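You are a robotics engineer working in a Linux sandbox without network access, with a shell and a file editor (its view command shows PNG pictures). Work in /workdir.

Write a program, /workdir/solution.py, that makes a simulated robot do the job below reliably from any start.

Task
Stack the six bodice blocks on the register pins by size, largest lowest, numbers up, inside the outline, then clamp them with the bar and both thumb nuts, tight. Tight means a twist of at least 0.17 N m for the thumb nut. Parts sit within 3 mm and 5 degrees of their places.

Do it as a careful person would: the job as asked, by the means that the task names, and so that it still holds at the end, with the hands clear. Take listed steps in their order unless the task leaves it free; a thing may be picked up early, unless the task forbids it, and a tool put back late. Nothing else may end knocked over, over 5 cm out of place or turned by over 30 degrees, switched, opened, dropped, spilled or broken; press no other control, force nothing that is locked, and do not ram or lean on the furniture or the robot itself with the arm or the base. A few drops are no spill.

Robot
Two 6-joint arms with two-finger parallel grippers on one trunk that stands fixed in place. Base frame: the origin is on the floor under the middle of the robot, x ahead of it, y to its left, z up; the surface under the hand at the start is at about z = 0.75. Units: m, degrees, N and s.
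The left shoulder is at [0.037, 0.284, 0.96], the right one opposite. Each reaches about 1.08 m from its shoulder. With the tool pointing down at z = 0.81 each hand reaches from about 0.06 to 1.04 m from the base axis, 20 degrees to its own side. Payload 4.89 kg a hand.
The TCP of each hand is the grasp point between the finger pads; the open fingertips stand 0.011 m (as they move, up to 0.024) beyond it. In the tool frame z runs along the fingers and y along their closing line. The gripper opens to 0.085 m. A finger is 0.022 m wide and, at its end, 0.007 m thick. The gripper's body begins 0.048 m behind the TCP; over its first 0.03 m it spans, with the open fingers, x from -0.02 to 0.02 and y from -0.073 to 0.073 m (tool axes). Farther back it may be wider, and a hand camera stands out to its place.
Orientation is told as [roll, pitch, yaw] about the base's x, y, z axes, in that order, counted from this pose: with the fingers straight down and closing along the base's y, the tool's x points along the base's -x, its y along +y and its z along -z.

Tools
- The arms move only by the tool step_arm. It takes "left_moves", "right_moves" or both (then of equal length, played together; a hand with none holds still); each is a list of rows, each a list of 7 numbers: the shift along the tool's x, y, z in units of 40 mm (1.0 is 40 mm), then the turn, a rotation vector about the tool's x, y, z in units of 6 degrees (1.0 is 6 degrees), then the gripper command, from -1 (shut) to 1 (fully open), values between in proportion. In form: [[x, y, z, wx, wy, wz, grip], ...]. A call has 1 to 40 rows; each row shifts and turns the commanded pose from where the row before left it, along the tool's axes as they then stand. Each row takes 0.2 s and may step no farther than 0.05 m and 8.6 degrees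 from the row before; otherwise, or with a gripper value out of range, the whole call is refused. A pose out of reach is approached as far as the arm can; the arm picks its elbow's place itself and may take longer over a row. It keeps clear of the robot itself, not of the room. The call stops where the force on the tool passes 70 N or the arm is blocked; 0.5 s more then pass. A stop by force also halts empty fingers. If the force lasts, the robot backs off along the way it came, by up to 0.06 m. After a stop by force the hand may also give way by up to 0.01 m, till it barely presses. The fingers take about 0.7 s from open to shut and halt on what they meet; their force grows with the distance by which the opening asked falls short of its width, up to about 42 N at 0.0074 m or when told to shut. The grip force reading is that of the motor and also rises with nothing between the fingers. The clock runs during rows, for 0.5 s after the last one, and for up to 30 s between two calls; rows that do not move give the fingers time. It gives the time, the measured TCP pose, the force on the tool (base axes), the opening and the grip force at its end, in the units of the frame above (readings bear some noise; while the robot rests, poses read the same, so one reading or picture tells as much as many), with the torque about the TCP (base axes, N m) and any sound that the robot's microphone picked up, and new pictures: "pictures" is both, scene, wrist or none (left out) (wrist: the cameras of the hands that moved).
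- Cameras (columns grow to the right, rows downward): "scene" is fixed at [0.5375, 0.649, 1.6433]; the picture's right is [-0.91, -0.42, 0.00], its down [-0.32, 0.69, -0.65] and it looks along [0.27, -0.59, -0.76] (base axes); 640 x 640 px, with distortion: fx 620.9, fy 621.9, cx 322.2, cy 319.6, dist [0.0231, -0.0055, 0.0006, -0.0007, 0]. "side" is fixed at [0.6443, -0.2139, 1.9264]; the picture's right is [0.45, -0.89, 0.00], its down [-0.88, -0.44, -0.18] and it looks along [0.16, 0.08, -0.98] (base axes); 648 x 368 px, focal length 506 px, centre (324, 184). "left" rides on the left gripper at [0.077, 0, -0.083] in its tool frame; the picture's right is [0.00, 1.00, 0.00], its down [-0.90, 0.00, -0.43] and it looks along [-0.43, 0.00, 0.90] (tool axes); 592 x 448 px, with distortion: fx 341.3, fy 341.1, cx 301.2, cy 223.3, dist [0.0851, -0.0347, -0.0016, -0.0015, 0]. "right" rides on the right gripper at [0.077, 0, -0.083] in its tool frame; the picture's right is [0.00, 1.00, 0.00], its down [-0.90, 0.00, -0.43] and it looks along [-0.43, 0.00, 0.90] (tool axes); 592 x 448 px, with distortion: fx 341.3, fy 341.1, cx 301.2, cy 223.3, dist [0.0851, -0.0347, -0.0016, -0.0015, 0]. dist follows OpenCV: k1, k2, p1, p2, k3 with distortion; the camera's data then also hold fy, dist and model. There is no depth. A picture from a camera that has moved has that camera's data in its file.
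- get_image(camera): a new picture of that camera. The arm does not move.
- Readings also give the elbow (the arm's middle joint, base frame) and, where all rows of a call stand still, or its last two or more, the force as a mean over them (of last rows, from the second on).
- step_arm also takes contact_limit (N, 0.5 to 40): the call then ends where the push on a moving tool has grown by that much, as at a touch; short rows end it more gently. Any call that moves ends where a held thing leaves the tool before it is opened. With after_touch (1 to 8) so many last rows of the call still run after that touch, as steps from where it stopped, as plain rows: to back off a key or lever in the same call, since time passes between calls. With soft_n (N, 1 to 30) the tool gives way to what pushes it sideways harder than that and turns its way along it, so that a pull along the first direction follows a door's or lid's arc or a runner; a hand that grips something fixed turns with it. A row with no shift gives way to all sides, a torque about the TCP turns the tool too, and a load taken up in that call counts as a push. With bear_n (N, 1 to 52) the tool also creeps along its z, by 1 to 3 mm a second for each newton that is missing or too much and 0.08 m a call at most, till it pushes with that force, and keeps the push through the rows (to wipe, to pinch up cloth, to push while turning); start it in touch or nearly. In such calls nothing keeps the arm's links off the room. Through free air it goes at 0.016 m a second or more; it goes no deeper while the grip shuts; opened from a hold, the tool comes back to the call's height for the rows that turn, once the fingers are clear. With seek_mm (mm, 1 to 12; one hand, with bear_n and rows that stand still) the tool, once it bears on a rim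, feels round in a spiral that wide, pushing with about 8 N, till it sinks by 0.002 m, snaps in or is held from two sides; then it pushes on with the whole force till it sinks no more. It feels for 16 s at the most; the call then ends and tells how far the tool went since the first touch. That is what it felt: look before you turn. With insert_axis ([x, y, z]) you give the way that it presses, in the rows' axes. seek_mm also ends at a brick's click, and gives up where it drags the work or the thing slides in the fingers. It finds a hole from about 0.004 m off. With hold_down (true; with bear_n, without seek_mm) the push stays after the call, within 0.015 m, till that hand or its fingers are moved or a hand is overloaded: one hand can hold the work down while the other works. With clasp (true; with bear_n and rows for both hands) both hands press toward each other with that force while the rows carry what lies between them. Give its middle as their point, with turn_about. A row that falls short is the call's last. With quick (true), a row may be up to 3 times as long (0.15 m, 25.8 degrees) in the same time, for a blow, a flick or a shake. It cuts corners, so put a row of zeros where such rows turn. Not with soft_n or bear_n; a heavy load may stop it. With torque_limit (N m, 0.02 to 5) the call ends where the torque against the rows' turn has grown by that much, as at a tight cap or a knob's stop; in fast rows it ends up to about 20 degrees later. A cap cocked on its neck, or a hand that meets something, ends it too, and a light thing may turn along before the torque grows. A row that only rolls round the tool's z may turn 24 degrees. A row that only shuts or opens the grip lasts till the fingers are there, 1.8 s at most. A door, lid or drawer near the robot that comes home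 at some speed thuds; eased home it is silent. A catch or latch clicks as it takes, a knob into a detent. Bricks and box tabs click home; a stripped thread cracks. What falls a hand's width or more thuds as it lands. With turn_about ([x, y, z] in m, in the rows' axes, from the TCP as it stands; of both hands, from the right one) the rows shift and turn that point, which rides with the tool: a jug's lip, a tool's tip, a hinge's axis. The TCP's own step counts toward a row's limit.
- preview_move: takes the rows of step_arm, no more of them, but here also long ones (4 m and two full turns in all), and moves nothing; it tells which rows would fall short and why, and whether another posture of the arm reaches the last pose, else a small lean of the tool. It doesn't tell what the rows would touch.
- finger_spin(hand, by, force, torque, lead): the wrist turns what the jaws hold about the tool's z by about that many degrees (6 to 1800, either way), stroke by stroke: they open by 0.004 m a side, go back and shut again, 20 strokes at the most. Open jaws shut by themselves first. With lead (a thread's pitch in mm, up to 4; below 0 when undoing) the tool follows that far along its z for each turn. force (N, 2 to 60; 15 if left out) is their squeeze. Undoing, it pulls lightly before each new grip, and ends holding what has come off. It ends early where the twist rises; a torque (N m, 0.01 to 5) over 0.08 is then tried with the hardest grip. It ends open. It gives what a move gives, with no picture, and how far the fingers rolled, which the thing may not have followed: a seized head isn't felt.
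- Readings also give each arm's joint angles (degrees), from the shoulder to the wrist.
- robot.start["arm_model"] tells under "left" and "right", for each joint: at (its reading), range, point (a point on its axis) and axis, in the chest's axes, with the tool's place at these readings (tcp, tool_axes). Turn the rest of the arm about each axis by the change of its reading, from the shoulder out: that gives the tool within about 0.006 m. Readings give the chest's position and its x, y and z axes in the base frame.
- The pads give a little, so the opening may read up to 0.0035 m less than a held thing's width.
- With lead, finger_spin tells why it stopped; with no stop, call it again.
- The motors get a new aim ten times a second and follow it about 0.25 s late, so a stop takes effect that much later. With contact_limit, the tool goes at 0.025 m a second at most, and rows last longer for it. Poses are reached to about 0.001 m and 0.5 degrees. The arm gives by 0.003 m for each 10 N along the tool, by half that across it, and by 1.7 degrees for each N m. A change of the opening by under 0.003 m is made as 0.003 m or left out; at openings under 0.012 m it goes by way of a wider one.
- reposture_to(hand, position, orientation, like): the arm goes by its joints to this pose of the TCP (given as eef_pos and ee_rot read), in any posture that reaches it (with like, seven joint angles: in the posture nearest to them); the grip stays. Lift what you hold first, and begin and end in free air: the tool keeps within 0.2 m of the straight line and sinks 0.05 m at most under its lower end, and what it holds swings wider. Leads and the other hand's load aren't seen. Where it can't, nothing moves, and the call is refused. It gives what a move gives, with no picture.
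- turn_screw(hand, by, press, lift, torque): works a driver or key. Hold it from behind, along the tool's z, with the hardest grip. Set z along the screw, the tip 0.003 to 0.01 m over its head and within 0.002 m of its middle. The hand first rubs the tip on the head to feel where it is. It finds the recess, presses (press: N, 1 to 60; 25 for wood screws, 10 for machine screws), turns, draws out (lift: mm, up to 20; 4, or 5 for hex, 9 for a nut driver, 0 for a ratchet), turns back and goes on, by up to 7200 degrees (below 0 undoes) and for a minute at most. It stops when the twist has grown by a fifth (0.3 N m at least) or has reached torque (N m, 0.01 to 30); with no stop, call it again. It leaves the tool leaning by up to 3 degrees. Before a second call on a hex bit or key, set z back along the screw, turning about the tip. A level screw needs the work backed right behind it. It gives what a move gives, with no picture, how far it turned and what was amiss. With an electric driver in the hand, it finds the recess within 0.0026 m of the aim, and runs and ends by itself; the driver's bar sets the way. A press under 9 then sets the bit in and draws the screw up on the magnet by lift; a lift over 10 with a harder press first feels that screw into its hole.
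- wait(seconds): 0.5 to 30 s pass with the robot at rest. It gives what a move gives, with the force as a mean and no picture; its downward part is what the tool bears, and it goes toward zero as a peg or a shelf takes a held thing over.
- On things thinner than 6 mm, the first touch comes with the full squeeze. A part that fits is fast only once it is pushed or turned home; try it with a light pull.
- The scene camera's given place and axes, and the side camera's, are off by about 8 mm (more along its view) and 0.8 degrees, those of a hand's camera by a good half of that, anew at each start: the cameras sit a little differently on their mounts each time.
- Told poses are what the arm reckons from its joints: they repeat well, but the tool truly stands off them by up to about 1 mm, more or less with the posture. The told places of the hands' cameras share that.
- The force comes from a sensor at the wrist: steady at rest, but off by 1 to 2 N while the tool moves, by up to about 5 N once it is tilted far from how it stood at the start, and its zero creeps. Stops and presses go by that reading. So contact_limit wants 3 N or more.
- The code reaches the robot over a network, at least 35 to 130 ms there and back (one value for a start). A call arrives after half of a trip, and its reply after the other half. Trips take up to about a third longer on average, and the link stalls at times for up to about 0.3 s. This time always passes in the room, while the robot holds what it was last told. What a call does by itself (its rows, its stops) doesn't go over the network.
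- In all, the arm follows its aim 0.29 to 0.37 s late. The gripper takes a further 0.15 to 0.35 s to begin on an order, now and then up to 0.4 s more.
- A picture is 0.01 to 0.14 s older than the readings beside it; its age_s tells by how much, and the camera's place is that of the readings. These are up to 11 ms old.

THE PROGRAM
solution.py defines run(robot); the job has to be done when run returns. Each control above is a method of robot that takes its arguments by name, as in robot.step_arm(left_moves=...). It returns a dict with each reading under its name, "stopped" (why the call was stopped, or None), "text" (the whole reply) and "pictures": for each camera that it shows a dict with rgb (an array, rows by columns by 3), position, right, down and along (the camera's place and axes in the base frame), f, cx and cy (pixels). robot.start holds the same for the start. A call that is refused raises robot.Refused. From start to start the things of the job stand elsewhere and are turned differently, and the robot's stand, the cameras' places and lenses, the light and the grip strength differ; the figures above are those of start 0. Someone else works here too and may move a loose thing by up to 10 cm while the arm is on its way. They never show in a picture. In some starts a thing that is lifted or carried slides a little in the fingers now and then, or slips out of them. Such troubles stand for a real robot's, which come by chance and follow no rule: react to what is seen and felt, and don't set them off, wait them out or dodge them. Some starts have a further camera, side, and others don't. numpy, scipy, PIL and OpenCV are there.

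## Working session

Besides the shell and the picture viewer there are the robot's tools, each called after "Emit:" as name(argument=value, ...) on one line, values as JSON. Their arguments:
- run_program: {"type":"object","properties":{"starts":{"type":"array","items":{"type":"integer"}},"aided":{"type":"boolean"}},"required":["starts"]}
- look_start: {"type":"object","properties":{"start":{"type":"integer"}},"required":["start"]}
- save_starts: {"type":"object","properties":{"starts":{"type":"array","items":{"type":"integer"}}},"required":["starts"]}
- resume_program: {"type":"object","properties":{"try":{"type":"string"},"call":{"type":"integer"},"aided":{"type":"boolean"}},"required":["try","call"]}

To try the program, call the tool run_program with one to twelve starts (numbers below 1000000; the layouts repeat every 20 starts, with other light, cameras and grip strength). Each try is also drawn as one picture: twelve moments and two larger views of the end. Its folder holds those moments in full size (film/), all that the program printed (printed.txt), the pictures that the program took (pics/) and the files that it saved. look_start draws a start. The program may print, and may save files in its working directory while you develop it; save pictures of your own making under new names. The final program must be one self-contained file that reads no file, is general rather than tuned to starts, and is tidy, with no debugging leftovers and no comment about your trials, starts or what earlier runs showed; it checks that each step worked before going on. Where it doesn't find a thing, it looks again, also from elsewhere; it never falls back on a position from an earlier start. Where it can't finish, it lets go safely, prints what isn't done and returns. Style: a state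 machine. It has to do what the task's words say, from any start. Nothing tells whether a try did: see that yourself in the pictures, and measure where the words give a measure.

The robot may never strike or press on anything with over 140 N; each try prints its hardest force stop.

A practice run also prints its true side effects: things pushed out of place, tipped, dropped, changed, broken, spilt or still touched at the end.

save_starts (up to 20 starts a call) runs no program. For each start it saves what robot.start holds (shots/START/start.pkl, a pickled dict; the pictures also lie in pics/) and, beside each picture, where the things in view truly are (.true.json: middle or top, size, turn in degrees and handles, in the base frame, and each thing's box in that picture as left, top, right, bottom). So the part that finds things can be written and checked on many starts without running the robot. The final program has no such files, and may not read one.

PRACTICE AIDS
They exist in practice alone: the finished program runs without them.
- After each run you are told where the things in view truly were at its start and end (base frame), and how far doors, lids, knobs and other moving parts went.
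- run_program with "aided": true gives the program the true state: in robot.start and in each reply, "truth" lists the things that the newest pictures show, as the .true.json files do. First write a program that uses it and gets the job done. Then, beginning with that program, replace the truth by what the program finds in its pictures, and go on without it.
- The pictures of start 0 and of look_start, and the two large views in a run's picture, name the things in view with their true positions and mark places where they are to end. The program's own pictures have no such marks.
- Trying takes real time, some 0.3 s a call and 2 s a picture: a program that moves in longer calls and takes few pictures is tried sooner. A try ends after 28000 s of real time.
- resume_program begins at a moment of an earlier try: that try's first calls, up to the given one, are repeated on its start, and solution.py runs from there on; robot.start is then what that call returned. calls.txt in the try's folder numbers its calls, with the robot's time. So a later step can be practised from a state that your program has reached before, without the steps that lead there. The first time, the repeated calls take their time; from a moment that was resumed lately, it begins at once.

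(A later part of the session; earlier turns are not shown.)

```bash
cd /workdir && cat dev/p2_vision.py
```

```text
# ---------------------------------------------------------------------------------------------
# Seeing
# ---------------------------------------------------------------------------------------------

class View:
    """One picture of a hand camera, with the pose of the tool when it was taken."""

    def __init__(self, picture, tool, opening, mount):
        self.rgb = np.ascontiguousarray(picture["rgb"])
        smooth = cv2.GaussianBlur(self.rgb.astype(np.float32), (0, 0), 0.7)
        red, green, blue = cv2.split(smooth)
        self.brass = np.clip(((green - blue) / (red + 15) - 0.28) / 0.16, 0, 1)
        self.redness = (red - green) / (red + green + 10)
        self.lab = np.dstack([cv2.cvtColor(smooth / 255, cv2.COLOR_RGB2Lab), 15 * self.brass])
        self.focal = np.array([picture["f"], picture.get("fy", picture["f"])])
        self.centre = np.array([picture["cx"], picture["cy"]])
        self.dist = np.array(picture.get("dist", np.zeros(5)), float)
        self.tool, self.opening, self.carried = tool, opening, ()
        self.set_mount(mount)

    def set_mount(self, mount):
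        self.camera = self.tool @ mount
        self.eye = self.camera[:3, 3]
        self.clear = np.ones(self.rgb.shape[:2], np.uint8)
        for hull in finger_hulls(self.opening):
            pixels = self.project(apply(self.tool, hull)).astype(np.int32)
            cv2.fillConvexPoly(self.clear, cv2.convexHull(pixels), 0)

    def cover(self, carried):
        """Tells which (part, pose) pairs the hand carried in front of the camera."""
        self.carried = carried

    def project(self, points):
        local = (points - self.eye) @ self.camera[:3, :3]
        depth = np.maximum(local[..., 2], 1e-3)
        x, y = local[..., 0] / depth, local[..., 1] / depth
        k1, k2, p1, p2, k3 = self.dist
        r2 = np.minimum(x * x + y * y, 1.6)
        gain = 1 + r2 * (k1 + r2 * (k2 + r2 * k3))
        x, y = np.clip(x, -9, 9), np.clip(y, -9, 9)
        return np.stack([x * gain + 2 * p1 * x * y + p2 * (r2 + 2 * x * x),
                         y * gain + 2 * p2 * x * y + p1 * (r2 + 2 * y * y)], axis=-1) * self.focal + self.centre

    def rays(self, pixels):
        """Directions of pixels in the camera's own frame."""
        flat = (np.asarray(pixels, float).reshape(-1, 1, 2) - self.centre) / self.focal
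        flat = cv2.undistortPoints(flat, np.eye(3), self.dist).reshape(-1, 2)
        return np.c_[flat, np.ones(len(flat))]

    def on_plane(self, pixels, z):
        rays = self.rays(pixels) @ self.camera[:3, :3].T
        return self.eye + rays * ((z - self.eye[2]) / np.minimum(rays[:, 2], -0.05))[:, None]

    def sample(self, image, pixels, mode=cv2.INTER_LINEAR):
        """The image's values at a two-dimensional array of pixels; 0 outside it."""
        return cv2.remap(image, pixels.astype(np.float32), None, mode)

    def uncovered(self, things=(), margin=5):
        """The mask of pixels hidden neither by the fingers nor by these (part, pose) pairs."""
        mask = self.clear.copy()
        for part, T in [*things, *self.carried]:
            top, bottom = (np.rint(self.project(ring)).astype(np.int32) for ring in corners(part, T))
            walls = np.stack([top, np.roll(top, 1, axis=0), np.roll(bottom, 1, axis=0), bottom], axis=1)
            for polygon in [top, *walls]:
                cv2.fillPoly(mask, [polygon], 0)
        return cv2.erode(mask, np.ones((margin, margin)), borderValue=0)

    def shows(self, points, things=()):
        return self.sample(self.uncovered(things), self.project(points)[None], cv2.INTER_NEAREST)[0] > 0


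def told_mount(picture, tool):
    camera = np.eye(4)
    axes = np.array([picture["right"], picture["down"], picture["along"]], float).T
    camera[:3, :3] = Rotation.from_matrix(axes).as_matrix()
    camera[:3, 3] = picture["position"]
    return inv(tool) @ camera


def calibrate(views, mount):
    """The camera's true place on the tool: the one at which rays to like features meet. None if unsure."""
    sift = cv2.SIFT_create(nfeatures=900, contrastThreshold=0.015)
    features = []
    for view in views:
        keys, codes = sift.detectAndCompute(cv2.cvtColor(view.rgb, cv2.COLOR_RGB2GRAY), view.uncovered(margin=41))
        if len(keys) > 1:
            # SIFT counts its pixels a quarter off.
            features.append((view, view.rays(np.array([k.pt for k in keys]) - 0.25), codes))
    tools, rays = [], []
    for (view_a, rays_a, codes_a), (view_b, rays_b, codes_b) in itertools.combinations(features, 2):
        if np.linalg.norm(view_a.eye - view_b.eye) > 0.04:
            matches = [m for m, rival in cv2.BFMatcher().knnMatch(codes_a, codes_b, k=2)
                       if m.distance < 0.7 * rival.distance]
            for m in sorted(matches, key=lambda m: m.distance)[:120]:
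                tools.append([view_a.tool, view_b.tool])
                rays.append([rays_a[m.queryIdx], rays_b[m.trainIdx]])
    if len(rays) < 150:
        return None
    tools, rays = np.array(tools), np.array(rays)

    def meetings(change):
        """By what angle each pair of rays misses, and how high it meets."""
        cameras = tools @ nudged(mount, change)
        a, b = np.einsum("nkij,nkj->kni", cameras[..., :3, :3], rays)
        base, normal = cameras[:, 1, :3, 3] - cameras[:, 0, :3, 3], np.cross(a, b)
        depths = [np.sum(np.cross(base, ray) * normal, axis=1) / np.sum(normal ** 2, axis=1) for ray in (b, a)]
        return np.sum(base * unit(normal), axis=1) / np.hypot(*depths), cameras[:, 0, 2, 3] + depths[0] * a[:, 2]

    change = np.zeros(6)
    miss, height = meetings(change)
    good = (abs(miss) < 0.1) & (abs(height - TABLE_Z - 0.02) < 0.07)
    for scale in (0.01, 0.003, 0.001):
        change = least_squares(lambda c: meetings(c)[0][good], change, loss="cauchy", f_scale=scale, x_scale=MM).x
    agreed = np.sum(good & (abs(meetings(change)[0]) < 0.002))
    if agreed < max(120, 0.4 * good.sum()) or np.linalg.norm(change[:3]) > 0.03:
        return None
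    return nudged(mount, change)


def find_edges(view, mask, part, T, reach):
    """Looks across each of the part's visible edges, up to reach pixels, for an edge in the picture.

    Gives the model points, the edges' normals in the picture, the pixels found, their contrast, the
    kinds of the edges, and the share of the part that is in sight."""
    local, tangents, kinds = part.edges(apply(inv(T), view.eye))
    pixels = view.project(apply(T, local))
    along = unit(view.project(apply(T, local + 0.2 * MM * tangents)) - pixels)
    seen = view.sample(mask, pixels[None], cv2.INTER_NEAREST)[0] > 0
    if not seen.any():
        return None
    local, pixels, along, kinds = local[seen], pixels[seen], along[seen], kinds[seen]
    normals = along[:, ::-1] * [1, -1]
    offsets = np.arange(-reach - 2.5, reach + 2.6, 0.5)
    line = pixels[:, None] + offsets[:, None] * normals[:, None]
    profile = sum(view.sample(view.lab, line + side * along[:, None]) for side in (-1, 0, 1)) / 3
    step = profile[:, 6:-2] - profile[:, 2:-6]
    step = np.linalg.norm(step, axis=2) * np.where(step[..., 0] * BRIGHTER_INSIDE[kinds, None] < -2, 0.1, 1)
    ridge = profile[:, 4:-4, 0] - (profile[:, 8:, 0] + profile[:, :-8, 0]) / 2
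    response = np.where((kinds == LINE)[:, None], ridge, step)
    before, here, after = response[:, :-2], response[:, 1:-1], response[:, 2:]
    offsets = offsets[5:-5]
    peaks = np.where((here >= before) & (here > after), np.maximum(here, 0), 0)
    best = np.argmax(np.sqrt(peaks) * np.exp(-0.5 * (offsets / reach) ** 2), axis=1)
    rows = np.arange(len(best))
    a, b, c = before[rows, best], here[rows, best], after[rows, best]
    offset = offsets[best] + 0.25 * np.clip((c - a) / np.maximum(2 * b - a - c, 1e-6), -1, 1)
    return local, normals, pixels + offset[:, None] * normals, peaks[rows, best], kinds, seen.mean()


class Fit:
    """A part's pose, and how far the pictures bear it out: all its edges (support), those of its holes
    or pins, and its edges in the picture that agrees least (worst). All run from 0 to 1."""

    def __init__(self, part, T, support=0.0, holes=0.0, worst=0.0, in_sight=0.0):
        self.part, self.pose = part, T
        self.support, self.holes, self.worst, self.in_sight = support, holes, worst, in_sight
        self.score = 0.7 * support + 0.3 * holes
        self.sure = support > 0.55 and worst > 0.4


def fit(part, T, views, slack=(5, 5, 3), reach=8, hidden=(), polish=True):
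    """Fits the part's pose to the edges in the views, starting from T.

    slack tells how uncertain T is: (sideways in mm, in height in mm, in tilt in degrees)."""
    start = T
    sigma = np.r_[np.array([slack[0], slack[0], slack[1]]) * MM, np.radians([slack[2], slack[2], 10])]
    masks = [view.uncovered(hidden) for view in views]

    def measure(reach):
        found = [(view, find_edges(view, mask, part, T, reach)) for view, mask in zip(views, masks)]
        return [(view, edges) for view, edges in found if edges]

    def misses(T):
        return np.concatenate([np.sum((view.project(apply(T, e[0])) - e[2]) * e[1], axis=1) for view, e in found])

    for reach in [r for r in (16, 12, 8, 5, 3) if r <= reach] + [2, 2] * polish:
        found = measure(reach)
        if not found:
            return Fit(part, start)
        trust = np.clip(np.concatenate([e[3] for _, e in found]) / 8, 0, 1)
        slope = np.array([misses(nudged(T, 1e-5 * axis)) - misses(T) for axis in np.eye(6)]).T / 1e-5
        for width in (0.6 * reach, 0.35 * reach, 0.2 * reach):
            miss = misses(T)
            weight = trust / (1 + (miss / width) ** 2) ** 2 / max(1.0, width) ** 2
            normal = slope.T @ (slope * weight[:, None]) + np.diag(sigma ** -2)
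            T = nudged(T, -np.linalg.solve(normal, slope.T @ (weight * miss) + difference(T, start) / sigma ** 2))
    found = measure(2)
    if not found:
        return Fit(part, start)
    contrast, kinds = (np.concatenate([e[i] for _, e in found]) for i in (3, 4))
    borne = np.clip(contrast / 2 - 1, 0, 1) * np.exp(-0.5 * (misses(T) / 0.8) ** 2)
    holes = borne[kinds >= HOLE].sum() / max(8, np.sum(kinds >= HOLE))
    by_view = np.split(borne, np.cumsum([len(e[0]) for _, e in found]))
    worst = min((share.mean() for share in by_view if len(share) >= 15), default=0.0)
    return Fit(part, T, borne.mean(), holes, worst, max(e[5] for _, e in found))


def best_fit(part, starts, views, slack=(5, 5, 5), reach=8, hidden=()):
    """The fit from the first of these poses if it is plainly right, else the best one from any of them."""
    first = fit(part, starts[0], views, slack, reach, hidden)
    if first.score > 0.78 or len(starts) == 1:
        return first
    best = max((fit(part, T, views, slack, reach, hidden) for T in starts[1:]), key=lambda f: f.score)
    return best if best.score > first.score + 0.03 else first


class Map:
    """A square grid on a level plane, onto which pictures are laid."""

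    def __init__(self, low, high, z, cell):
        self.low, self.z, self.cell = np.array(low), z, cell
        x, y = (np.arange(a, b, cell) for a, b in zip(low, high))
        self.points = np.stack([*np.meshgrid(x, y), np.full((len(y), len(x)), z)], axis=-1)

    def lay(self, view, image, mask):
        pixels = view.project(self.points)
        return view.sample(image, pixels), view.sample(mask, pixels, cv2.INTER_NEAREST)


def guesses(part, view, z, count, hidden=(), near=None):
    """Level poses at height z at which the part's outline best matches the picture's edge directions."""
    height, width = view.clear.shape
    ground = view.on_plane([(0, 0), (width, 0), (0, height), (width, height)], z)[:, :2]
    middle, half = (view.eye[:2], 0.36) if near is None else (near[:2], 0.2)
    low, high = np.maximum(ground.min(0), middle - half), np.minimum(ground.max(0), middle + half)
    if np.any(high - low < 0.05):
        return []
    grid = Map(low, high, z - 2 * MM, 1 * MM)
    lab, clear = grid.lay(view, view.lab, view.uncovered(hidden, 9))
    tensor = np.sum((cv2.Sobel(lab, -1, 1, 0) + 1j * cv2.Sobel(lab, -1, 0, 1)) ** 2, axis=2) / 64
    tensor *= cv2.erode(clear, np.ones((3, 3))) / (abs(tensor) + 12)
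    bins, pad = 12, 56
    field = [cv2.GaussianBlur(np.real(tensor * np.exp(-2j * np.pi * k / bins)).astype(np.float32), (0, 0), 1.6)
             for k in range(bins)]
    field = [np.pad(f[::2, ::2], pad) for f in field]
    rows, columns = clear[::2, ::2].shape
    points, tangents, _ = part.pattern()
    best, best_yaw = np.zeros((2, rows, columns), np.float32)
    for yaw in range(0, 180 if part is BAR else 360, 5):
        cells = np.rint(apply(pose(rpy=(0, 0, yaw)), points)[:, :2] / (2 * MM)).astype(int) + pad
        normal = np.degrees(np.arctan2(tangents[:, 1], tangents[:, 0])) + yaw + 90
        score = np.zeros_like(best)
        for (x, y), k in zip(cells, np.rint(normal / 180 * bins).astype(int) % bins):
            score += field[k][y:y + rows, x:x + columns]
        best_yaw[score > best] = yaw
        np.maximum(best, score, out=best)
    found = []
    for _ in range(count):
        y, x = np.unravel_index(np.argmax(best), best.shape)
        if best[y, x] < 0.12 * len(points):
            break
        found.append(pose([*grid.points[2 * y, 2 * x, :2], z], (0, 0, best_yaw[y, x])))
        cv2.circle(best, (int(x), int(y)), 6, 0, -1)
    return found



def colour_fits(part, T, view, hidden=()):
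    """False where the face plainly has another colour than this part. Glare may bleach any of them."""
    if part not in BLOCKS:
        return True
    points = apply(T, 0.85 * part.rim[0])
    points = points[view.shows(points, hidden)]
    if len(points) < 10:
        return True
    _, a, b, _ = np.median(view.sample(view.lab, view.project(points)[None])[0], axis=0)
    hue = np.degrees(np.arctan2(b, a))
    return bool(np.hypot(a, b) < 22 or (part.hue is not None and abs(wrap(hue - part.hue)) < 20))


def search(parts, views, hidden=(), near=None):
    """Finds flat parts that lie about level. Where several fit one place, the best fit takes it."""
    fits = []
    for part, view in itertools.product(parts, views):
        for T in guesses(part, view, part.usual_z, 3, hidden, near):
            found = fit(part, T, [view], (5, 1 if part is PLATE else 6, 0.5), 5, hidden, polish=False)
            if found.in_sight > 0.5 and found.score > 0.5 and (found.holes > 0.4 or part is PLATE):
                fits += [found] * colour_fits(part, found.pose, view, hidden)
    chosen = {}
    for found in sorted(fits, key=lambda f: -f.score - 0.3 * f.in_sight):
        taken = any(np.linalg.norm(centre(found.part, found.pose) - centre(*other)) < 0.02 for other in chosen.items())
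        if found.part not in chosen and not taken:
            chosen[found.part] = found.pose
    return chosen


def brass_spots(view, hidden=()):
    """Patches of brass that have the size of a nut: (place if it lies on the table, convex outline)."""
    clear = view.uncovered(hidden)
    mask = cv2.morphologyEx((view.brass > 0.6) * clear, cv2.MORPH_OPEN, np.ones((3, 3)))
    mask = cv2.morphologyEx(mask, cv2.MORPH_CLOSE, np.ones((5, 5)))
    spots = []
    for contour in cv2.findContours(mask, cv2.RETR_EXTERNAL, cv2.CHAIN_APPROX_NONE)[0]:
        hull = cv2.convexHull(contour)
        moments = cv2.moments(hull)
        if moments["m00"] < 80:
            continue
        pixel = np.array([moments["m10"], moments["m01"]]) / moments["m00"]
        place = view.on_plane(pixel, NUT.usual_z)[0]
        across = unit(view.rays(hull[:, 0])) * np.linalg.norm(place - view.eye)
        length = np.linalg.norm(across[:, None] - across, axis=2).max()
        filled = cv2.contourArea(contour) / (np.pi * cv2.minEnclosingCircle(hull)[1] ** 2)
        if 18 * MM < length < 32 * MM and filled > 0.3:
            spots.append((place, hull))
    return spots


def nut_overlap(T, view, hidden=()):
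    """How well the outline of a nut at T covers the brass around it in the picture, from 0 to 1."""
    drawn, around = np.zeros((2, *view.clear.shape), np.uint8)
    for radius, depth in ((NUT.radius, NUT.head), (NUT.collar, NUT.thickness)):
        ring = circle(0, radius, 24)[0]
        pixels = view.project(apply(T, np.vstack([ring, ring - depth * UP])))
        cv2.fillConvexPoly(drawn, cv2.convexHull(np.rint(pixels).astype(np.int32)), 1)
    clear = cv2.dilate(drawn, np.ones((17, 17)), dst=around) & view.uncovered(hidden) > 0
    drawn, brass = drawn[clear] > 0, view.brass[clear] > 0.5
    return np.sum(drawn & brass) / max(np.sum(drawn | brass), 1)


def fit_nut(place, views, hidden=()):
    """The pose of the nut near this place, however it lies, from two or more views. None if there is none."""
    sightings = []
    for view in views:
        spots = [spot for spot, _ in brass_spots(view, hidden) if np.linalg.norm((spot - place)[:2]) < 0.02]
        if spots:
            sightings.append((view.eye, unit(min(spots, key=lambda s: np.linalg.norm(s - place)) - view.eye)))
    if not sightings:
        return None
    across = [np.eye(3) - np.outer(ray, ray) for _, ray in sightings]
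    middle = np.linalg.solve(sum(across) + 0.01 * np.outer(UP, UP),
                             sum(a @ eye for a, (eye, _) in zip(across, sightings)) + 0.01 * NUT.usual_z * UP)
    leans = [(0, 0), (180, 0)] + list(itertools.product((25, 50, 75, 100, 130), range(0, 360, 30)))
    fits = [fit(NUT, pose(middle, (0, tilt, bearing)) @ pose(-NUT.middle), views, (4, 4, 20), 5, hidden, False)
            for tilt, bearing in leans]
    fits = [fit(NUT, f.pose, views, (4, 4, 20), 3, hidden) for f in sorted(fits, key=lambda f: -f.score)[:8]]
    for found in fits:
        found.overlap = np.mean([nut_overlap(found.pose, view, hidden) for view in views])
    return max(fits, key=lambda f: f.score + f.overlap)


class Relief:
    """How high things stand around a place: bare table or board by its colour, and the known parts."""

    def __init__(self, place, things, views=(), unseen=BOARD_Z, hidden=()):
        self.grid = Map(place[:2] - 0.2, place[:2] + 0.2, BOARD_Z, 1 * MM)
        votes, bare = np.zeros((2, *self.grid.points.shape[:2]))
        for view in views:
            plain = view.uncovered([*things, *hidden]) * (view.brass < 0.3)
            redness, seen = self.grid.lay(view, view.redness, plain)
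            votes += seen
            bare += seen * (redness > 0.13)
        height = np.where(votes == 0, unseen, np.where(bare >= votes / 2, TABLE_Z, BOARD_Z))
        self.height = cv2.medianBlur(height.astype(np.float32), 5)
        for part, T in things:
            self.add(np.vstack(corners(part, T)))
            for pin in PINS if part is PLATE else ():
                self.add(apply(T, circle(pin + PIN_HEIGHT * UP, 2.5 * PIN_RADIUS, 8)[0]))

    def cells(self, points):
        return np.rint((points[:, :2] - self.grid.low) / self.grid.cell).astype(np.int32)

    def add(self, points):
        top = cv2.fillConvexPoly(np.zeros_like(self.height), cv2.convexHull(self.cells(points)), points[:, 2].max())
        np.maximum(self.height, top, out=self.height)

    def clearance(self, points):
        x, y = np.clip(self.cells(points), 0, min(self.height.shape) - 1).T
        return np.min(points[:, 2] - self.height[y, x])
```

```bash
cd /workdir && cat dev/p3_arm.py dev/debug.py dev/exp_head.py
```

```text
# ---------------------------------------------------------------------------------------------
# Moving
# ---------------------------------------------------------------------------------------------

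class Setback(Exception):
    """A step did not go as it should have."""


class Arm:
    """One arm with its gripper and camera. aim is the commanded pose of the tool, tool the measured one."""
    OPEN = 85 * MM
    SAFE_Z = TABLE_Z + 135 * MM
    UPPER_ARM, FOREARM, SIDE_STEP, WRIST, HAND = 0.425, 0.3922, 0.1337, 0.0997, 0.2421

    def __init__(self, robot, side):
        self.robot, self.side = robot, side
        self.sign = 1 if side == "left" else -1
        self.root = np.add(robot.start["chest position"], robot.start["arm_model"][side]["point"][0])
        self.note(robot.start)
        self.aim, self.jaw = self.tool, self.OPEN
        self.mount = told_mount(robot.start["pictures"][side], self.tool)

    def note(self, reply):
        self.reply = reply
        self.tool = tool_pose(reply[f"{self.side}_eef_pos"], reply[f"{self.side}_ee_rot"])
        self.opening = reply[f"{self.side}_width"]

    def joints(self, T):
        """The heading of the arm, the bend of its elbow and the roll of its wrist at a tool pose."""
        wrist = T[:3, 3] - self.HAND * T[:3, 2] - self.root
        offset = np.arcsin(min(1.0, self.SIDE_STEP / np.hypot(*wrist[:2])))
        heading = np.arctan2(wrist[1], wrist[0]) + self.sign * offset
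        ahead = np.array([np.cos(heading), np.sin(heading), 0])
        link = unit(np.cross(T[:3, 2], [-ahead[1], ahead[0], 0]))
        span = wrist - self.WRIST * link
        cosine = ((span @ ahead) ** 2 + span[2] ** 2 - self.UPPER_ARM ** 2 - self.FOREARM ** 2) \
            / (2 * self.UPPER_ARM * self.FOREARM)
        return np.degrees([heading, np.arccos(np.clip(cosine, -1, 1)), np.arctan2(-T[:3, 1] @ link, -T[:3, 0] @ link)])

    def strain(self, *poses):
        """How awkward the worst of these tool poses is: 0 when easy, infinite when out of reach."""
        _, elbows, rolls = np.array([self.joints(T) for T in poses]).T
        if elbows.min() < 14 or abs(rolls).max() > 167:
            return np.inf
        return 0.4 * max(0, 35 - elbows.min()) + abs(rolls).max() / 30

    def within_reach(self, T):
        """T drawn in toward the shoulder until the arm reaches it."""
        for _ in range(60):
            if self.joints(T)[1] >= 14:
                break
            T = shifted(T, 5 * MM * unit((self.root - T[:3, 3]) * [1, 1, 0]))
        return T

    def heading_to(self, place):
        return self.joints(tool_pose(place, (0, 0, 0)))[0]

    def vantage(self, target, roll=0, pitch=0, turn=0, away=0.24):
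        """A tool pose from which the camera looks at the target, pitched forward as far as reach demands."""
        for lean in range(0, 31, 5):
            T = pose(target, (0, 0, self.heading_to(target))) @ pose(rpy=(0, -lean, 0)) \
                @ tool_pose((0, 0, 0), (roll, pitch, turn))
            T = raised(T @ pose(-self.mount[:3, 3] - away * self.mount[:3, 2]), self.SAFE_Z)
            if self.joints(T)[1] >= 20:
                break
        return self.within_reach(T)

    def coordinates(self, T):
        """A tool pose as position, lean (a level rotation vector) and yaw, the way the wrist is wound."""
        up = -T[:3, 2]
        lean = unit(np.cross(UP, up)) * np.arccos(np.clip(up[2], -1, 1))
        yaw = yaw_of(nudged(T, np.r_[0, 0, 0, -lean]) @ TOOL_DOWN)
        heading, _, roll = self.joints(T)
        return np.r_[T[:3, 3], np.degrees(lean[:2]), heading + roll + wrap(yaw - heading - roll)]

    def rows(self, goal, step):
        first, last = self.coordinates(self.aim), self.coordinates(goal)
        count = max(1, np.linalg.norm((last - first)[:3]) / step, np.linalg.norm((last - first)[3:]) / 7.5)
        path = [nudged(tool_pose(c[:3], (0, 0, c[5])), np.r_[0, 0, 0, np.radians(c[3:5]), 0])
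                for c in np.linspace(first, last, int(np.ceil(count)) + 1)]
        return [difference(inv(A) @ B, np.eye(4)) for A, B in zip(path, path[1:])]

    def send(self, changes, **options):
        """Plays small changes of pose as rows. Tells why they were stopped, or None."""
        grip = float(np.clip(2 * self.jaw / self.OPEN - 1, -1, 1))
        rows = [[*(c[:3] / 0.04).tolist(), *(np.degrees(c[3:]) / 6).tolist(), grip] for c in changes]
        while rows:
            batch, rows = rows[:40], rows[40:]
            self.note(self.robot.step_arm(**{f"{self.side}_moves": batch}, **options))
            if self.reply["stopped"]:
                self.sync()
                break
        return self.reply["stopped"]

    def move(self, goal, step=0.04, rest=0, **options):
        """Goes straight to the goal. Tells why it was stopped on the way, or None."""
        stopped = self.send(self.rows(goal, step) + [np.zeros(6)] * rest, **options)
        if not stopped:
            self.aim = goal
        return stopped

    def go(self, goal, step=0.04, rest=0, **options):
        """Goes straight to the goal through free air."""
        stopped = self.move(goal, step, rest, **options)
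        metres, degrees = distance(self.tool, goal)
        if stopped or metres > 8 * MM or degrees > 5:
            self.sync()
            raise Setback(f"the {self.side} arm did not get there: {stopped or 'it fell short'}")

    def sync(self):
        """Counts further moves from where the tool stands, which takes out the error that it has there."""
        self.aim = self.tool

    def rise(self):
        if self.aim[2, 3] < self.SAFE_Z - 2 * MM:
            self.go(shifted(self.aim, UP * min(0.02, self.SAFE_Z - self.aim[2, 3])), step=0.01)
        if self.aim[2, 3] < self.SAFE_Z - 2 * MM:
            self.go(self.within_reach(raised(self.aim, self.SAFE_Z)), step=0.02)

    def travel(self, goal, **options):
        """Goes to the goal over the top of everything."""
        self.rise()
        if goal[2, 3] < self.SAFE_Z - 2 * MM:
            self.go(self.within_reach(raised(goal, self.SAFE_Z)))
            options["step"] = 0.02
        self.go(goal, **options)

    def look(self, goal, direct=False):
        (self.go if direct else self.travel)(goal, rest=2, pictures="wrist")
        return View(self.reply["pictures"][self.side], self.tool, self.opening, self.mount)

    def set_jaw(self, opening):
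        if opening != self.jaw:
            self.jaw = opening
            self.send([np.zeros(6)] * 2)

    def park(self):
        spot = tool_pose(self.root + [0.42, 0.08 * self.sign, 0.1], (0, 0, 0))
        if gap(self.aim, spot) > 0.01:
            self.travel(raised(self.within_reach(raised(self.aim, self.SAFE_Z + 0.06)), self.SAFE_Z))
            self.travel(spot)


# ---- development hooks (not part of the final program) ----
import pickle, time, traceback
np.set_printoptions(suppress=True, linewidth=200)
_log = open("log.txt", "w")
def L(*a): print(*a, file=_log, flush=True)
def ps(T): return f"{(T[:3,3]*1000).round(1)} yaw {yaw_of(T):.1f} tilt {tilt_of(T):.1f}"
def d6(A, B): return (difference(A, B) * np.r_[[1000]*3, [57.3]*3]).round(1)
SHOTS = []; CALLS = [0]; JOB = [None]; STATE = ['']; DEPTH = [0]
_note = Arm.note
def note(self, reply):
    _note(self, reply); CALLS[0] += reply is not self.robot.start
Arm.note = note
_move = Arm.move
def move(self, goal, step=0.04, rest=0, **o):
    r = _move(self, goal, step, rest, **o)
    if r or step < 0.006 or distance(self.tool, goal)[0] > 0.004:
        R = self.reply; s = self.side
        L(f"    #{CALLS[0]} {s[0]} t{R['clock']:.0f} to {(goal[:3,3]*1000).round(1)} el {self.joints(goal)[1]:.0f} err {d6(self.tool, goal)} F {R[s+'_contact_force']} w {self.opening} {o.get('contact_limit','')} {(r or '')[:110]}")
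    return r
Arm.move = move
_look = Arm.look
def look(self, goal, direct=False):
    v = _look(self, goal, direct); v.n = len(SHOTS)
    pic = dict(self.reply["pictures"][self.side]); pic['rgb'] = cv2.imencode('.jpg', v.rgb, [cv2.IMWRITE_JPEG_QUALITY, 97, cv2.IMWRITE_JPEG_SAMPLING_FACTOR, cv2.IMWRITE_JPEG_SAMPLING_FACTOR_444])[1]
    j = JOB[0]
    SHOTS.append(dict(pic=pic, tool=v.tool, w=v.opening, mount=self.mount, side=self.side, tag=STATE[0], where={p.name: T for p, T in j.where.items()}, held=j.held, part=j.part and j.part.name, placed=[p.name for p in j.placed], truth=self.reply.get('truth')))
    return v
Arm.look = look
def _wrapfit(name):
    f = globals()[name]
    def g(*a, **k):
        DEPTH[0] += 1
        try: r = f(*a, **k)
        finally: DEPTH[0] -= 1
        if not DEPTH[0]:
            views = [x for x in a if isinstance(x, list) and x and isinstance(x[0], View)]
            ns = [v.n for v in views[0]] if views else ''
            if isinstance(r, Fit):
                T0 = a[1][0] if name == 'best_fit' else a[1] if name == 'fit' else r.pose
                L(f"    {name} {r.part.name} {ns} sup {r.support:.2f} h {r.holes:.2f} w {r.worst:.2f} vis {r.in_sight:.2f} {ps(r.pose)} d {d6(r.pose, T0)}")
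            elif isinstance(r, dict): L(f"    search {ns}", *[f"\n       {p.name} {ps(T)}" for p, T in r.items()])
            else: L(f"    {name} {ns} none")
        return r
    globals()[name] = g
for _n in ('fit', 'best_fit', 'fit_nut', 'search'): _wrapfit(_n)
_cal = calibrate
def calibrate(views, mount):
    m = _cal(views, mount); L("    calibrated", m is not None and d6(m, mount)); return m
def _wrapstate(name):
    f = getattr(Job, name)
    def g(self):
        STATE[0] = name; t = time.process_time()
        L(f"{name.upper()} {self.part and self.part.name} #{CALLS[0]} t{self.arm.reply['clock']:.0f}")
        try: r = f(self)
        except Exception as e: L("  !!", repr(e)); raise
        if name == 'find' and r is State.PICK:
            p = self.plan; tool = self.where[self.part] @ p.grip
            L(f"    plan {p.arm.side} rpy {tool_rpy(tool).round()} grip {tool_rpy(p.grip).round()} {(p.grip[:3,3]*1000).round(1)} joints {p.arm.joints(tool).round()} rest {p.rest is not None and ps(p.rest)} cpu {time.process_time()-t:.1f}")
        return r
    setattr(Job, name, g)
for _n in ('survey', 'find', 'pick', 'place', 'set_down', 'check', 'press', 'tighten', 'recover', 'finish'): _wrapstate(_n)
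def run(robot):
    spin = robot.finger_spin
    def finger_spin(**k):
        r = spin(**k); L("    spin", k, r['text'][:900].replace('\n', ' | ')); return r
    robot.finger_spin = finger_spin
    JOB[0] = Job(robot)
    try: JOB[0].run()
    except Exception: L(traceback.format_exc()); print(traceback.format_exc()[-600:])
    finally: pickle.dump(SHOTS, open('shots.pkl', 'wb'))

class XArm(Arm):
    def __init__(self, robot, side, jaw):
        self.robot, self.side = robot, side
        self.sign = 1 if side == "left" else -1
        self.root = np.array([0.06, 0.42*self.sign, 0.96]); self.note(robot.start); self.aim, self.jaw = self.tool, jaw; self.mount=np.eye(4)
    def show(self, tag=''):
        R=self.reply; s=self.side
        print(tag, R['clock'], R[s+'_eef_pos'], R[s+'_ee_rot'], 'F', R.get(s+'_mean force', R[s+'_contact_force']), 'T', R[s+'_torque'], R[s+'_width'], R[s+'_grip_force'], R['stopped'])
```

```bash
cd /workdir && cat dev/p4_job.py
```

```text
# ---------------------------------------------------------------------------------------------
# The job
# ---------------------------------------------------------------------------------------------

class State(Enum):
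    SURVEY = auto()
    CHOOSE = auto()
    FIND = auto()
    PICK = auto()
    PLACE = auto()
    SET_DOWN = auto()
    CHECK = auto()
    PRESS = auto()
    TIGHTEN = auto()
    RECOVER = auto()
    FINISH = auto()
    END = auto()


# grip is the tool's pose in the part's frame; rest is where to set the part down for a better grip, or None.
Plan = namedtuple("Plan", "arm grip rest")

MAX_TRIES = 4
NUT_ENTRY = 4 * MM
THREAD_PITCH_MM = 1.0
NUT_TORQUE = 0.25


def grips(part):
    """Ways to take the part, as (cost, grip)."""
    tip = fingertip(part.width)
    if part in NUTS:
        for turn, pitch, short in itertools.product(range(0, 360, 10), range(-50, 51, 5), (0, 1.5, 3, 4.5)):
            grip = backed(tool_pose(part.middle, (0, pitch, turn)), tip - (3.5 + abs(pitch) / 20 - short) * MM)
            yield pitch ** 2 / 60 + 3 * short, grip
    else:
        for turn, pitch, slide, short in itertools.product((90, -90), range(-24, 25, 4), (0, -6, 6), (0, 2, 4, 5, 6)):
            point = part.grip_point + np.array([0, slide, short - 3 + abs(pitch) / 8]) * MM - part.thickness * UP
            if point[2] < -2.5 * MM:
                yield abs(pitch) + 2 * abs(slide) + short ** 2, backed(tool_pose(point, (0, pitch, turn)), tip)


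def wide_for(part):
    return part.width + 14 * MM


class Job:
    def __init__(self, robot):
        self.robot = robot
        self.arms = [Arm(robot, side) for side in ("left", "right")]
        self.where = {}
        self.homes = {}
        self.placed = []
        self.pin_of = {}
        self.tight = set()
        self.tries = Counter()
        self.part = self.plan = self.held = self.relief = None

    def run(self):
        steps = {State.SURVEY: self.survey, State.CHOOSE: self.choose, State.FIND: self.find,
                 State.PICK: self.pick, State.PLACE: self.place, State.SET_DOWN: self.set_down,
                 State.CHECK: self.check, State.PRESS: self.press, State.TIGHTEN: self.tighten,
                 State.RECOVER: self.recover, State.FINISH: self.finish}
        state = State.SURVEY
        while state is not State.END:
            self.tries[self.part, state] += 1
            if self.tries[self.part, state] > MAX_TRIES:
                state = State.FINISH
            try:
                state = steps[state]()
            except (Setback, self.robot.Refused) as trouble:
                print(f"{state.name.lower()}: {trouble}")
                state = State.END if state is State.FINISH else State.RECOVER

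    # What is known ---------------------------------------------------------------------------

    def seat(self, part):
        """Where a layer belongs, or where a nut sits when it has just been put on its pin."""
        if part in LAYERS:
            return self.where[PLATE] @ pose(seat_height(part) * UP)
        return self.where[PLATE] @ pose(PINS[self.pin_of[part]] + (PIN_HEIGHT - NUT_ENTRY + part.thickness) * UP)

    def things(self, *but):
        return [(part, T) for part, T in self.where.items() if part not in but]

    def in_hand(self, view):
        return [] if self.held is None else [(self.part, view.tool @ self.held)]

    def move_plate(self, T):
        """Notes the plate's pose; what is on it goes along."""
        shift = T @ inv(self.where.get(PLATE, T))
        self.where[PLATE] = T
        for part in self.placed:
            self.where[part] = shift @ self.where[part]

    def take_turn(self, arm):
        """Makes this arm the working one, with the other out of its way."""
        if arm is not self.arm:
            self.arm.park()
            self.arm = arm
        return arm

    def nearest_arm(self, place):
        T = tool_pose(place, (0, 0, 0))
        return max(self.arms, key=lambda arm: 0.08 * (arm is self.arm) - np.linalg.norm(place[:2] - arm.root[:2])
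                   + (arm.joints(T)[1] > 25))

    # Looking ---------------------------------------------------------------------------------

    def sweep(self, arm):
        """Pictures of this arm's half of the table."""
        spots = [(0.62, 0.5), (0.62, 0.32), (0.62, 0.14), (0.84, 0.14), (0.84, 0.32), (0.84, 0.5)]
        if arm.sign < 0:
            spots = [(x, 0.18 - y) for x, y in spots]
        return [arm.look(arm.vantage(np.array([x, y, BOARD_Z]), pitch=12, away=0.32)) for x, y in spots]

    def note_parts(self, views):
        """Notes all loose parts that these views show."""
        loose = [part for part in LAYERS if part not in self.placed]
        found = search([PLATE] + loose, views)
        if PLATE in found:
            self.move_plate(found.pop(PLATE))
        self.where.update(found)
        spots = np.array([spot for view in views for spot, _ in brass_spots(view, self.things(PLATE, *self.loose_nuts()))])
        for nut in self.loose_nuts():
            if len(spots):
                near = np.linalg.norm(spots[:, None] - spots, axis=2) < 0.018
                crowd = near[np.argmax(near.sum(axis=1))]
                self.where[nut] = pose(np.median(spots[crowd], axis=0) - nut.middle)
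                spots = spots[~crowd]

    def loose_nuts(self):
        return [nut for nut in NUTS if nut not in self.placed]

    def close_views(self, place, away=0.24):
        arm = self.take_turn(self.nearest_arm(place))
        arm.rise()
        arm.set_jaw(arm.OPEN)
        angles = [(-22, 5, 0), (22, 5, 0)] + [(0, -5, 110), (0, -5, -110)] * (self.part in NUTS)
        return [arm.look(arm.vantage(place, *angle, away)) for angle in angles]

    def recognise(self, views):
        """Notes the pose of the part in work if these views show it near its last place."""
        part, last = self.part, self.where[self.part]
        if part in NUTS:
            others = self.things(PLATE, *self.loose_nuts())
            spots = [spot for view in views for spot, _ in brass_spots(view, others)]
            for spot in sorted(spots, key=lambda spot: np.linalg.norm(spot - centre(part, last)))[:1]:
                found = fit_nut(spot, views, others)
                if found and found.support > 0.45:
                    self.where[part] = found.pose
                    return True
            return False
        found = fit(part, last, views, (5, 5, 5))
        if found.score < 0.7:
            guess = search([part], views, near=last[:3, 3]).get(part, last)
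            found = best_fit(part, [guess] + self.tipped(part, guess), views, (8, 8, 10))
        if found.sure and found.holes > 0.4 and all(colour_fits(part, found.pose, view) for view in views):
            self.where[part] = found.pose
            return True
        return False

    @staticmethod
    def tipped(part, T):
        angles = itertools.product((-20, -10, 0, 10, 20), repeat=2)
        return [T @ pose(part.middle, (roll, pitch, 0)) @ pose(-part.middle) for roll, pitch in angles]

    def fit_plate(self, views):
        """Notes the pose of the plate if these views show it, even if it has been moved."""
        taken = [self.pin_of[nut] for nut in self.placed if nut in NUTS]
        model = Plate(bool(self.placed), [pin for pin in (0, 1) if pin not in taken])
        for view in views:
            view.cover(self.in_hand(view))
        found = fit(model, levelled(self.where[PLATE]), views, (5, 2, 0.02))
        if not found.sure:
            guess = search([PLATE], views, near=self.where[PLATE][:3, 3]).get(PLATE, self.where[PLATE])
            found = fit(model, levelled(guess), views, (5, 2, 0.02))
        if found.sure:
            self.move_plate(found.pose)
        return found.sure

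    def fit_held(self, view):
        """Notes how the part lies in the fingers."""
        self.check_grip()
        slides = [self.held] + [pose((x * MM, 0, z * MM)) @ nudged(self.held, np.radians([0, 0, 0, 0, turn, 0]))
                                for x in (-10, -5, 0, 5, 10) for z in (-3, 3) for turn in (-20, -10, 0, 10, 20)]
        view.cover(())
        found = best_fit(self.part, [view.tool @ held for held in slides], [view], (3, 3, 8), 8)
        if found.support > 0.45:
            self.held = inv(view.tool) @ found.pose
        return found.support > 0.45

    def check_grip(self):
        if abs(self.arm.opening - self.part.width) > 6 * MM:
            raise Setback(f"the {self.part.name} is not in the fingers")

    # Planning --------------------------------------------------------------------------------

    def berth(self, arm, grip, relief):
        """The easiest pose in which the part can go on the pins with this grip, as (cost, pose)."""
        part, options = self.part, []
        turns = range(0, 360, 15) if part in NUTS else (0, 180) if part is BAR else (0,)
        for turn in turns:
            seat = self.seat(part) @ pose(rpy=(0, 0, turn))
            options.append((arm.strain(seat @ grip, self.above_pins(seat) @ grip), turn, seat))
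        for cost, _, seat in sorted(options):
            if cost < np.inf and (part in LAYERS or relief.clearance(apply(seat @ grip, self.hand)) > 2 * MM):
                return cost, seat
        return np.inf, None

    def above_pins(self, seat):
        return raised(seat, self.where[PLATE][2, 3] + PIN_HEIGHT + self.part.thickness + 6 * MM)

    def takes(self, T, relief):
        """Reachable and unobstructed ways to take the part lying at T, the best first: (cost, arm, grip)."""
        options = []
        for cost, grip in self.grips:
            tool = T @ grip
            lean = 180 - tilt_of(tool)
            if lean < 52:
                options.append((cost + lean ** 2 / 60 + 10 * max(0, -tool[2, 0]), len(options), grip))
        for cost, _, grip in sorted(options):
            tool = T @ grip
            if relief is None or relief.clearance(apply(tool, self.hand)) > 0.6 * MM:
                for arm in self.arms:
                    strain = arm.strain(tool, backed(tool, 0.035))
                    if strain < np.inf:
                        yield cost, cost + strain + 2 * (arm is not self.arm), arm, grip

    def direct_plan(self, T, relief):
        best_cost, best = np.inf, None
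        for least, cost, arm, grip in self.takes(T, relief):
            if least >= best_cost:
                break
            if cost < best_cost:
                cost += self.berth(arm, grip, self.stack_relief)[0]
                if cost < best_cost:
                    best_cost, best = cost, Plan(arm, grip, None)
        return best

    def rests(self):
        """Poses in which the part could be set down to be taken anew."""
        part, T = self.part, self.where[self.part]
        if part in NUTS:
            middle = centre(part, T)
            return [pose(middle + 3 * MM * UP, (0, 90, turn)) @ pose(-part.middle) for turn in range(0, 360, 45)]
        places = [(part, levelled(T))] + [(layer, self.homes[layer]) for layer in [part] + self.placed if layer in self.homes]
        return [pose(apply(home, layer.middle * [1, 1, 0]), (0, 0, yaw_of(home) + turn)) @ pose(-part.middle * [1, 1, 0])
                for layer, home in places for turn in (0, 18, -18, 180, 162, 198)]

    def make_plan(self):
        part, T = self.part, self.where[self.part]
        self.grips = list(grips(part))
        self.hand = np.vstack([hand_points(wide_for(part)), hand_points(part.width)])
        self.stack_relief = Relief(self.where[PLATE][:3, 3], self.things(part))
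        plan = self.direct_plan(T, self.relief)
        if plan:
            return plan
        takes = sorted(self.takes(T, self.relief), key=lambda take: take[1])
        for rest in self.rests():
            if self.direct_plan(rest, None):
                for _, _, arm, grip in takes:
                    tool = rest @ grip
                    if tilt_of(tool) > 130 and arm.strain(tool, backed(tool, 0.035)) < np.inf:
                        return Plan(arm, grip, rest)
        raise Setback(f"there is no way to take the {part.name}")

    # The states ------------------------------------------------------------------------------

    def survey(self):
        """Calibrates both hand cameras and finds the parts."""
        angles = [(0, 22, 60), (0, 0, 120), (0, -15, 55), (20, 0, 0), (0, 22, -60), (0, 0, -120), (-20, -5, -20)]
        seen = []
        for arm in self.arms[::-1]:
            self.take_turn(arm)
            level = self.sweep(arm)
            middle = np.array([0.74, 0.09 + 0.2 * arm.sign, BOARD_Z])
            turned = [arm.look(arm.vantage(middle, *angle, away=0.25)) for angle in angles]
            mount = calibrate(level + turned, arm.mount)
            if mount is None:
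                raise Setback(f"the {arm.side} camera could not be calibrated")
            arm.mount = mount
            for view in level:
                view.set_mount(mount)
            seen += level
        self.note_parts(seen)
        self.homes = {part: pose([*T[:2, 3], part.usual_z], (0, 0, yaw_of(T))) for part, T in self.things(PLATE, *NUTS)}
        if PLATE not in self.where:
            raise Setback("the register plate is not to be seen")
        return State.CHOOSE

    def choose(self):
        """Takes up the next thing to be done."""
        for part in LAYERS + NUTS:
            self.part = part
            if part in NUTS:
                self.pin_of.setdefault(part, NUTS.index(part))
            if part not in self.placed:
                return State.FIND
            if part in NUTS and part not in self.tight:
                return State.TIGHTEN
        return State.FINISH

    def find(self):
        """Looks at the part from close by, and over the whole table if it is gone, and plans the grip."""
        for attempt in range(3):
            if self.part in self.where:
                views = self.close_views(centre(self.part, self.where[self.part]))
                if self.recognise(views):
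                    break
            self.note_parts([view for arm in self.arms for view in self.sweep(self.take_turn(arm))])
        else:
            raise Setback(f"the {self.part.name} is not to be seen")
        T = self.where[self.part]
        lowest = np.vstack(corners(self.part, T))[:, 2].min()
        stands = [(part.stand, shifted(home, -part.thickness * UP)) for part, home in self.homes.items()]
        self.relief = Relief(T[:3, 3], self.things(self.part) + stands, views, np.clip(lowest, TABLE_Z, BOARD_Z),
                             [(self.part, T)])
        self.plan = self.make_plan()
        return State.PICK

    def pick(self):
        """Takes a last look at the part, grips it and lifts it."""
        part, (arm, grip, rest) = self.part, self.plan
        self.take_turn(arm).rise()
        arm.set_jaw(wide_for(part))
        tool = self.where[part] @ grip
        views = [arm.look(arm.within_reach(backed(tool, 0.08))), arm.look(backed(tool, 0.03), direct=True)]
        found = fit(part, self.where[part], views, (2, 1.5, 1), 5)
        if not found.sure:
            return State.FIND
        self.where[part] = found.pose
        tool = found.pose @ grip
        arm.sync()
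        arm.go(backed(tool, 0.018), step=0.01)
        if arm.move(tool, step=3 * MM, contact_limit=5):
            if distance(arm.tool, tool)[0] > 3.5 * MM:
                raise Setback(f"the fingers met something beside the {part.name}")
            arm.go(backed(arm.tool, 1 * MM))
        arm.set_jaw(0)
        self.held = inv(arm.tool) @ found.pose
        self.check_grip()
        arm.rise()
        self.check_grip()
        return State.PLACE if rest is None else State.SET_DOWN

    def place(self):
        """Measures the plate and the part in the fingers, and slides the part onto the pins."""
        part, arm = self.part, self.arm
        seat = self.berth(arm, inv(self.held), self.stack_relief)[1]
        if seat is None:
            return State.SET_DOWN
        turn = inv(self.seat(part)) @ seat
        over = raised(seat @ inv(self.held), arm.SAFE_Z)
        over = tool_pose(over[:3, 3], (0, 0, arm.coordinates(over)[5])) if part in NUTS else over
        over[:2, 3] += over[:2, 1] * (over[:3, 1] @ (seat[:3, 3] - over[:3, 3]))
        views = [arm.look(arm.within_reach(shifted(over, over[:3, :3] @ [-0.02, side, 0] * [1, 1, 0])))
                 for side in (-0.07, 0.07)]
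        if not self.fit_plate(views):
            raise Setback("the register plate is not to be seen")
        if not self.fit_held(views[-1]):
            return State.SET_DOWN
        if gap(self.seat(part), seat) > 0.02 or self.berth(arm, inv(self.held), self.stack_relief)[1] is None:
            return State.PLACE

        last_held = self.held
        view = arm.look(self.above_pins(self.seat(part) @ turn) @ inv(self.held))
        if not (self.fit_plate(views + [view]) and self.fit_held(view)) or gap(self.held, last_held) > 5 * MM:
            return State.PLACE
        seat = self.seat(part) @ turn
        hover, home = self.above_pins(seat) @ inv(self.held), seat @ inv(self.held)
        arm.sync()
        arm.go(shifted(hover, -2 * MM * UP), step=5 * MM, rest=1)
        miss = (arm.tool @ self.held - seat)[:3, 3] * [1, 1, 0]
        if np.linalg.norm(miss) > 0.5 * MM:
            arm.aim = shifted(arm.aim, 0.7 * miss)
            arm.go(shifted(hover, -3 * MM * UP), step=5 * MM, rest=1)
        arm.move(shifted(hover, -(6 * MM + NUT_ENTRY + 1 * MM) * UP), step=1 * MM, contact_limit=4)
        self.check_grip()
        if hover[2, 3] - arm.tool[2, 3] < 8.5 * MM:
            arm.go(hover, step=5 * MM)
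            return State.PLACE
        if part in LAYERS:
            tips = apply(home, hand_points(part.width))[:, 2].min()
            self.slide_home(shifted(home, UP * max(0, seat[2, 3] - part.thickness - tips)))
        self.let_go()
        return State.CHECK

    def slide_home(self, home):
        """Lowers a layer along the pins, easing it sideways where it catches on the shoulder of a thread."""
        for aside in np.array([(0, 0, 0), (0, 0.6, 0), (0, -0.6, 0), (0.6, 0, 0), (-0.6, 0, 0)]) * MM:
            self.arm.move(shifted(home, aside), step=3 * MM, contact_limit=16)
            if self.arm.tool[2, 3] - home[2, 3] < 3 * MM:
                return
            self.arm.move(raised(shifted(home, -aside), self.arm.tool[2, 3] + 1 * MM))

    def let_go(self):
        arm = self.arm
        self.where[self.part] = arm.tool @ self.held
        self.held = None
        arm.set_jaw(wide_for(self.part))
        arm.go(backed(arm.aim, 0.015), step=5 * MM)
        arm.rise()

    def set_down(self):
        """Puts the part in the fingers down on the table, to be taken anew."""
        arm = self.arm
        for rest in [self.plan.rest, self.where[self.part]]:
            if rest is not None:
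                for tool in (rest @ inv(self.held), rest @ self.plan.grip):
                    if arm.strain(tool) < np.inf:
                        arm.travel(arm.within_reach(shifted(tool, 0.025 * UP)))
                        arm.move(shifted(tool, -0.012 * UP), step=3 * MM, contact_limit=4)
                        self.let_go()
                        return State.FIND
        raise Setback(f"there is no place to put the {self.part.name} down")

    def check(self):
        """Sees whether the part sits in its place."""
        part = self.part
        views = self.close_views(self.seat(part)[:3, 3], 0.19)
        self.placed.append(part)
        seen = self.fit_plate(views)
        self.placed.remove(part)
        if not seen:
            raise Setback("the register plate is not to be seen")
        seat = self.seat(part)
        rises = np.arange(0, self.above_pins(seat)[2, 3] - seat[2, 3], 4 * MM)
        found = best_fit(part, [shifted(seat, rise * UP) for rise in rises], views, (2, 3, 5), 5)
        height = apply(found.pose, PINS if part in LAYERS else [[0, 0, 0]])[:, 2].max() - seat[2, 3]
        if found.score < 0.45 or gap(found.pose, seat) > 3 * MM:
            return State.FIND
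        self.where[part] = found.pose
        if height > 2.5 * MM:
            return State.PRESS if part in LAYERS else State.FIND
        self.placed.append(part)
        return State.CHOOSE

    def press(self):
        """Pushes a layer that hangs on the pins down, with shut fingers between the pins."""
        arm, seat = self.arm, self.seat(self.part)
        tools = [backed(seat @ tool_pose((0, 0, 0), (0, pitch, turn)), fingertip(0))
                 for pitch in (0, -10, 10) for turn in (90, -90)]
        tool = next((T for T in tools if arm.strain(T, shifted(T, 0.05 * UP)) < np.inf), None)
        if tool is None:
            return State.FIND
        arm.set_jaw(0)
        arm.travel(raised(tool, self.where[PLATE][2, 3] + PIN_HEIGHT + fingertip(0) + 0.012))
        arm.move(tool, step=3 * MM, contact_limit=12)
        arm.rise()
        return State.CHECK

    def tighten(self):
        """Spins the nut down its pin until it takes the torque."""
        nut = self.part
        top = self.where[nut][:3, 3]
        arm = self.take_turn(self.nearest_arm(top))
        arm.rise()
        arm.set_jaw(wide_for(nut))
        tool = backed(tool_pose(top - 7.5 * MM * UP, (0, 0, arm.heading_to(top))), fingertip(nut.width))
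        arm.travel(backed(tool, 0.018))
        if arm.move(tool, step=3 * MM, contact_limit=5):
            raise Setback(f"the fingers met something beside the {nut.name}")
        for _ in range(3):
            arm.note(self.robot.finger_spin(hand=arm.side, by=1800, lead=THREAD_PITCH_MM, torque=NUT_TORQUE))
            arm.sync()
            if arm.reply["fingers rolled"] < 1700:
                break
        arm.jaw = arm.opening
        arm.rise()
        self.where[nut] = shifted(self.where[nut], -6 * MM * UP)
        self.tight.add(nut)
        return State.CHOOSE

    def recover(self):
        """Gets the hand free after a setback and takes up the work again."""
        arm = self.arm
        if self.held is not None and abs(arm.opening - self.part.width) < 6 * MM:
            arm.rise()
            return State.PLACE if self.tries[self.part, State.RECOVER] < 3 else State.SET_DOWN
        if self.held is not None:
            self.where[self.part] = arm.tool @ self.held
            self.where[self.part][2, 3] = self.part.usual_z
            self.held = None
        arm.set_jaw(max(arm.jaw, wide_for(self.part) if self.part else arm.OPEN))
        arm.rise()
        return State.CHOOSE if PLATE in self.where else State.SURVEY

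    def finish(self):
        """Lets go, clears the hands and reports."""
        left = [f"{part.name} is not in place" for part in LAYERS + NUTS if part not in self.placed]
        left += [f"{nut.name} is not tight" for nut in NUTS if nut not in self.tight]
        print("Not done: " + "; ".join(left) if left else "Done: the stack is clamped and both nuts are tight.")
        if self.held is not None:
            self.set_down()
        self.arm.park()
        return State.END


def run(robot):
    Job(robot).run()
```

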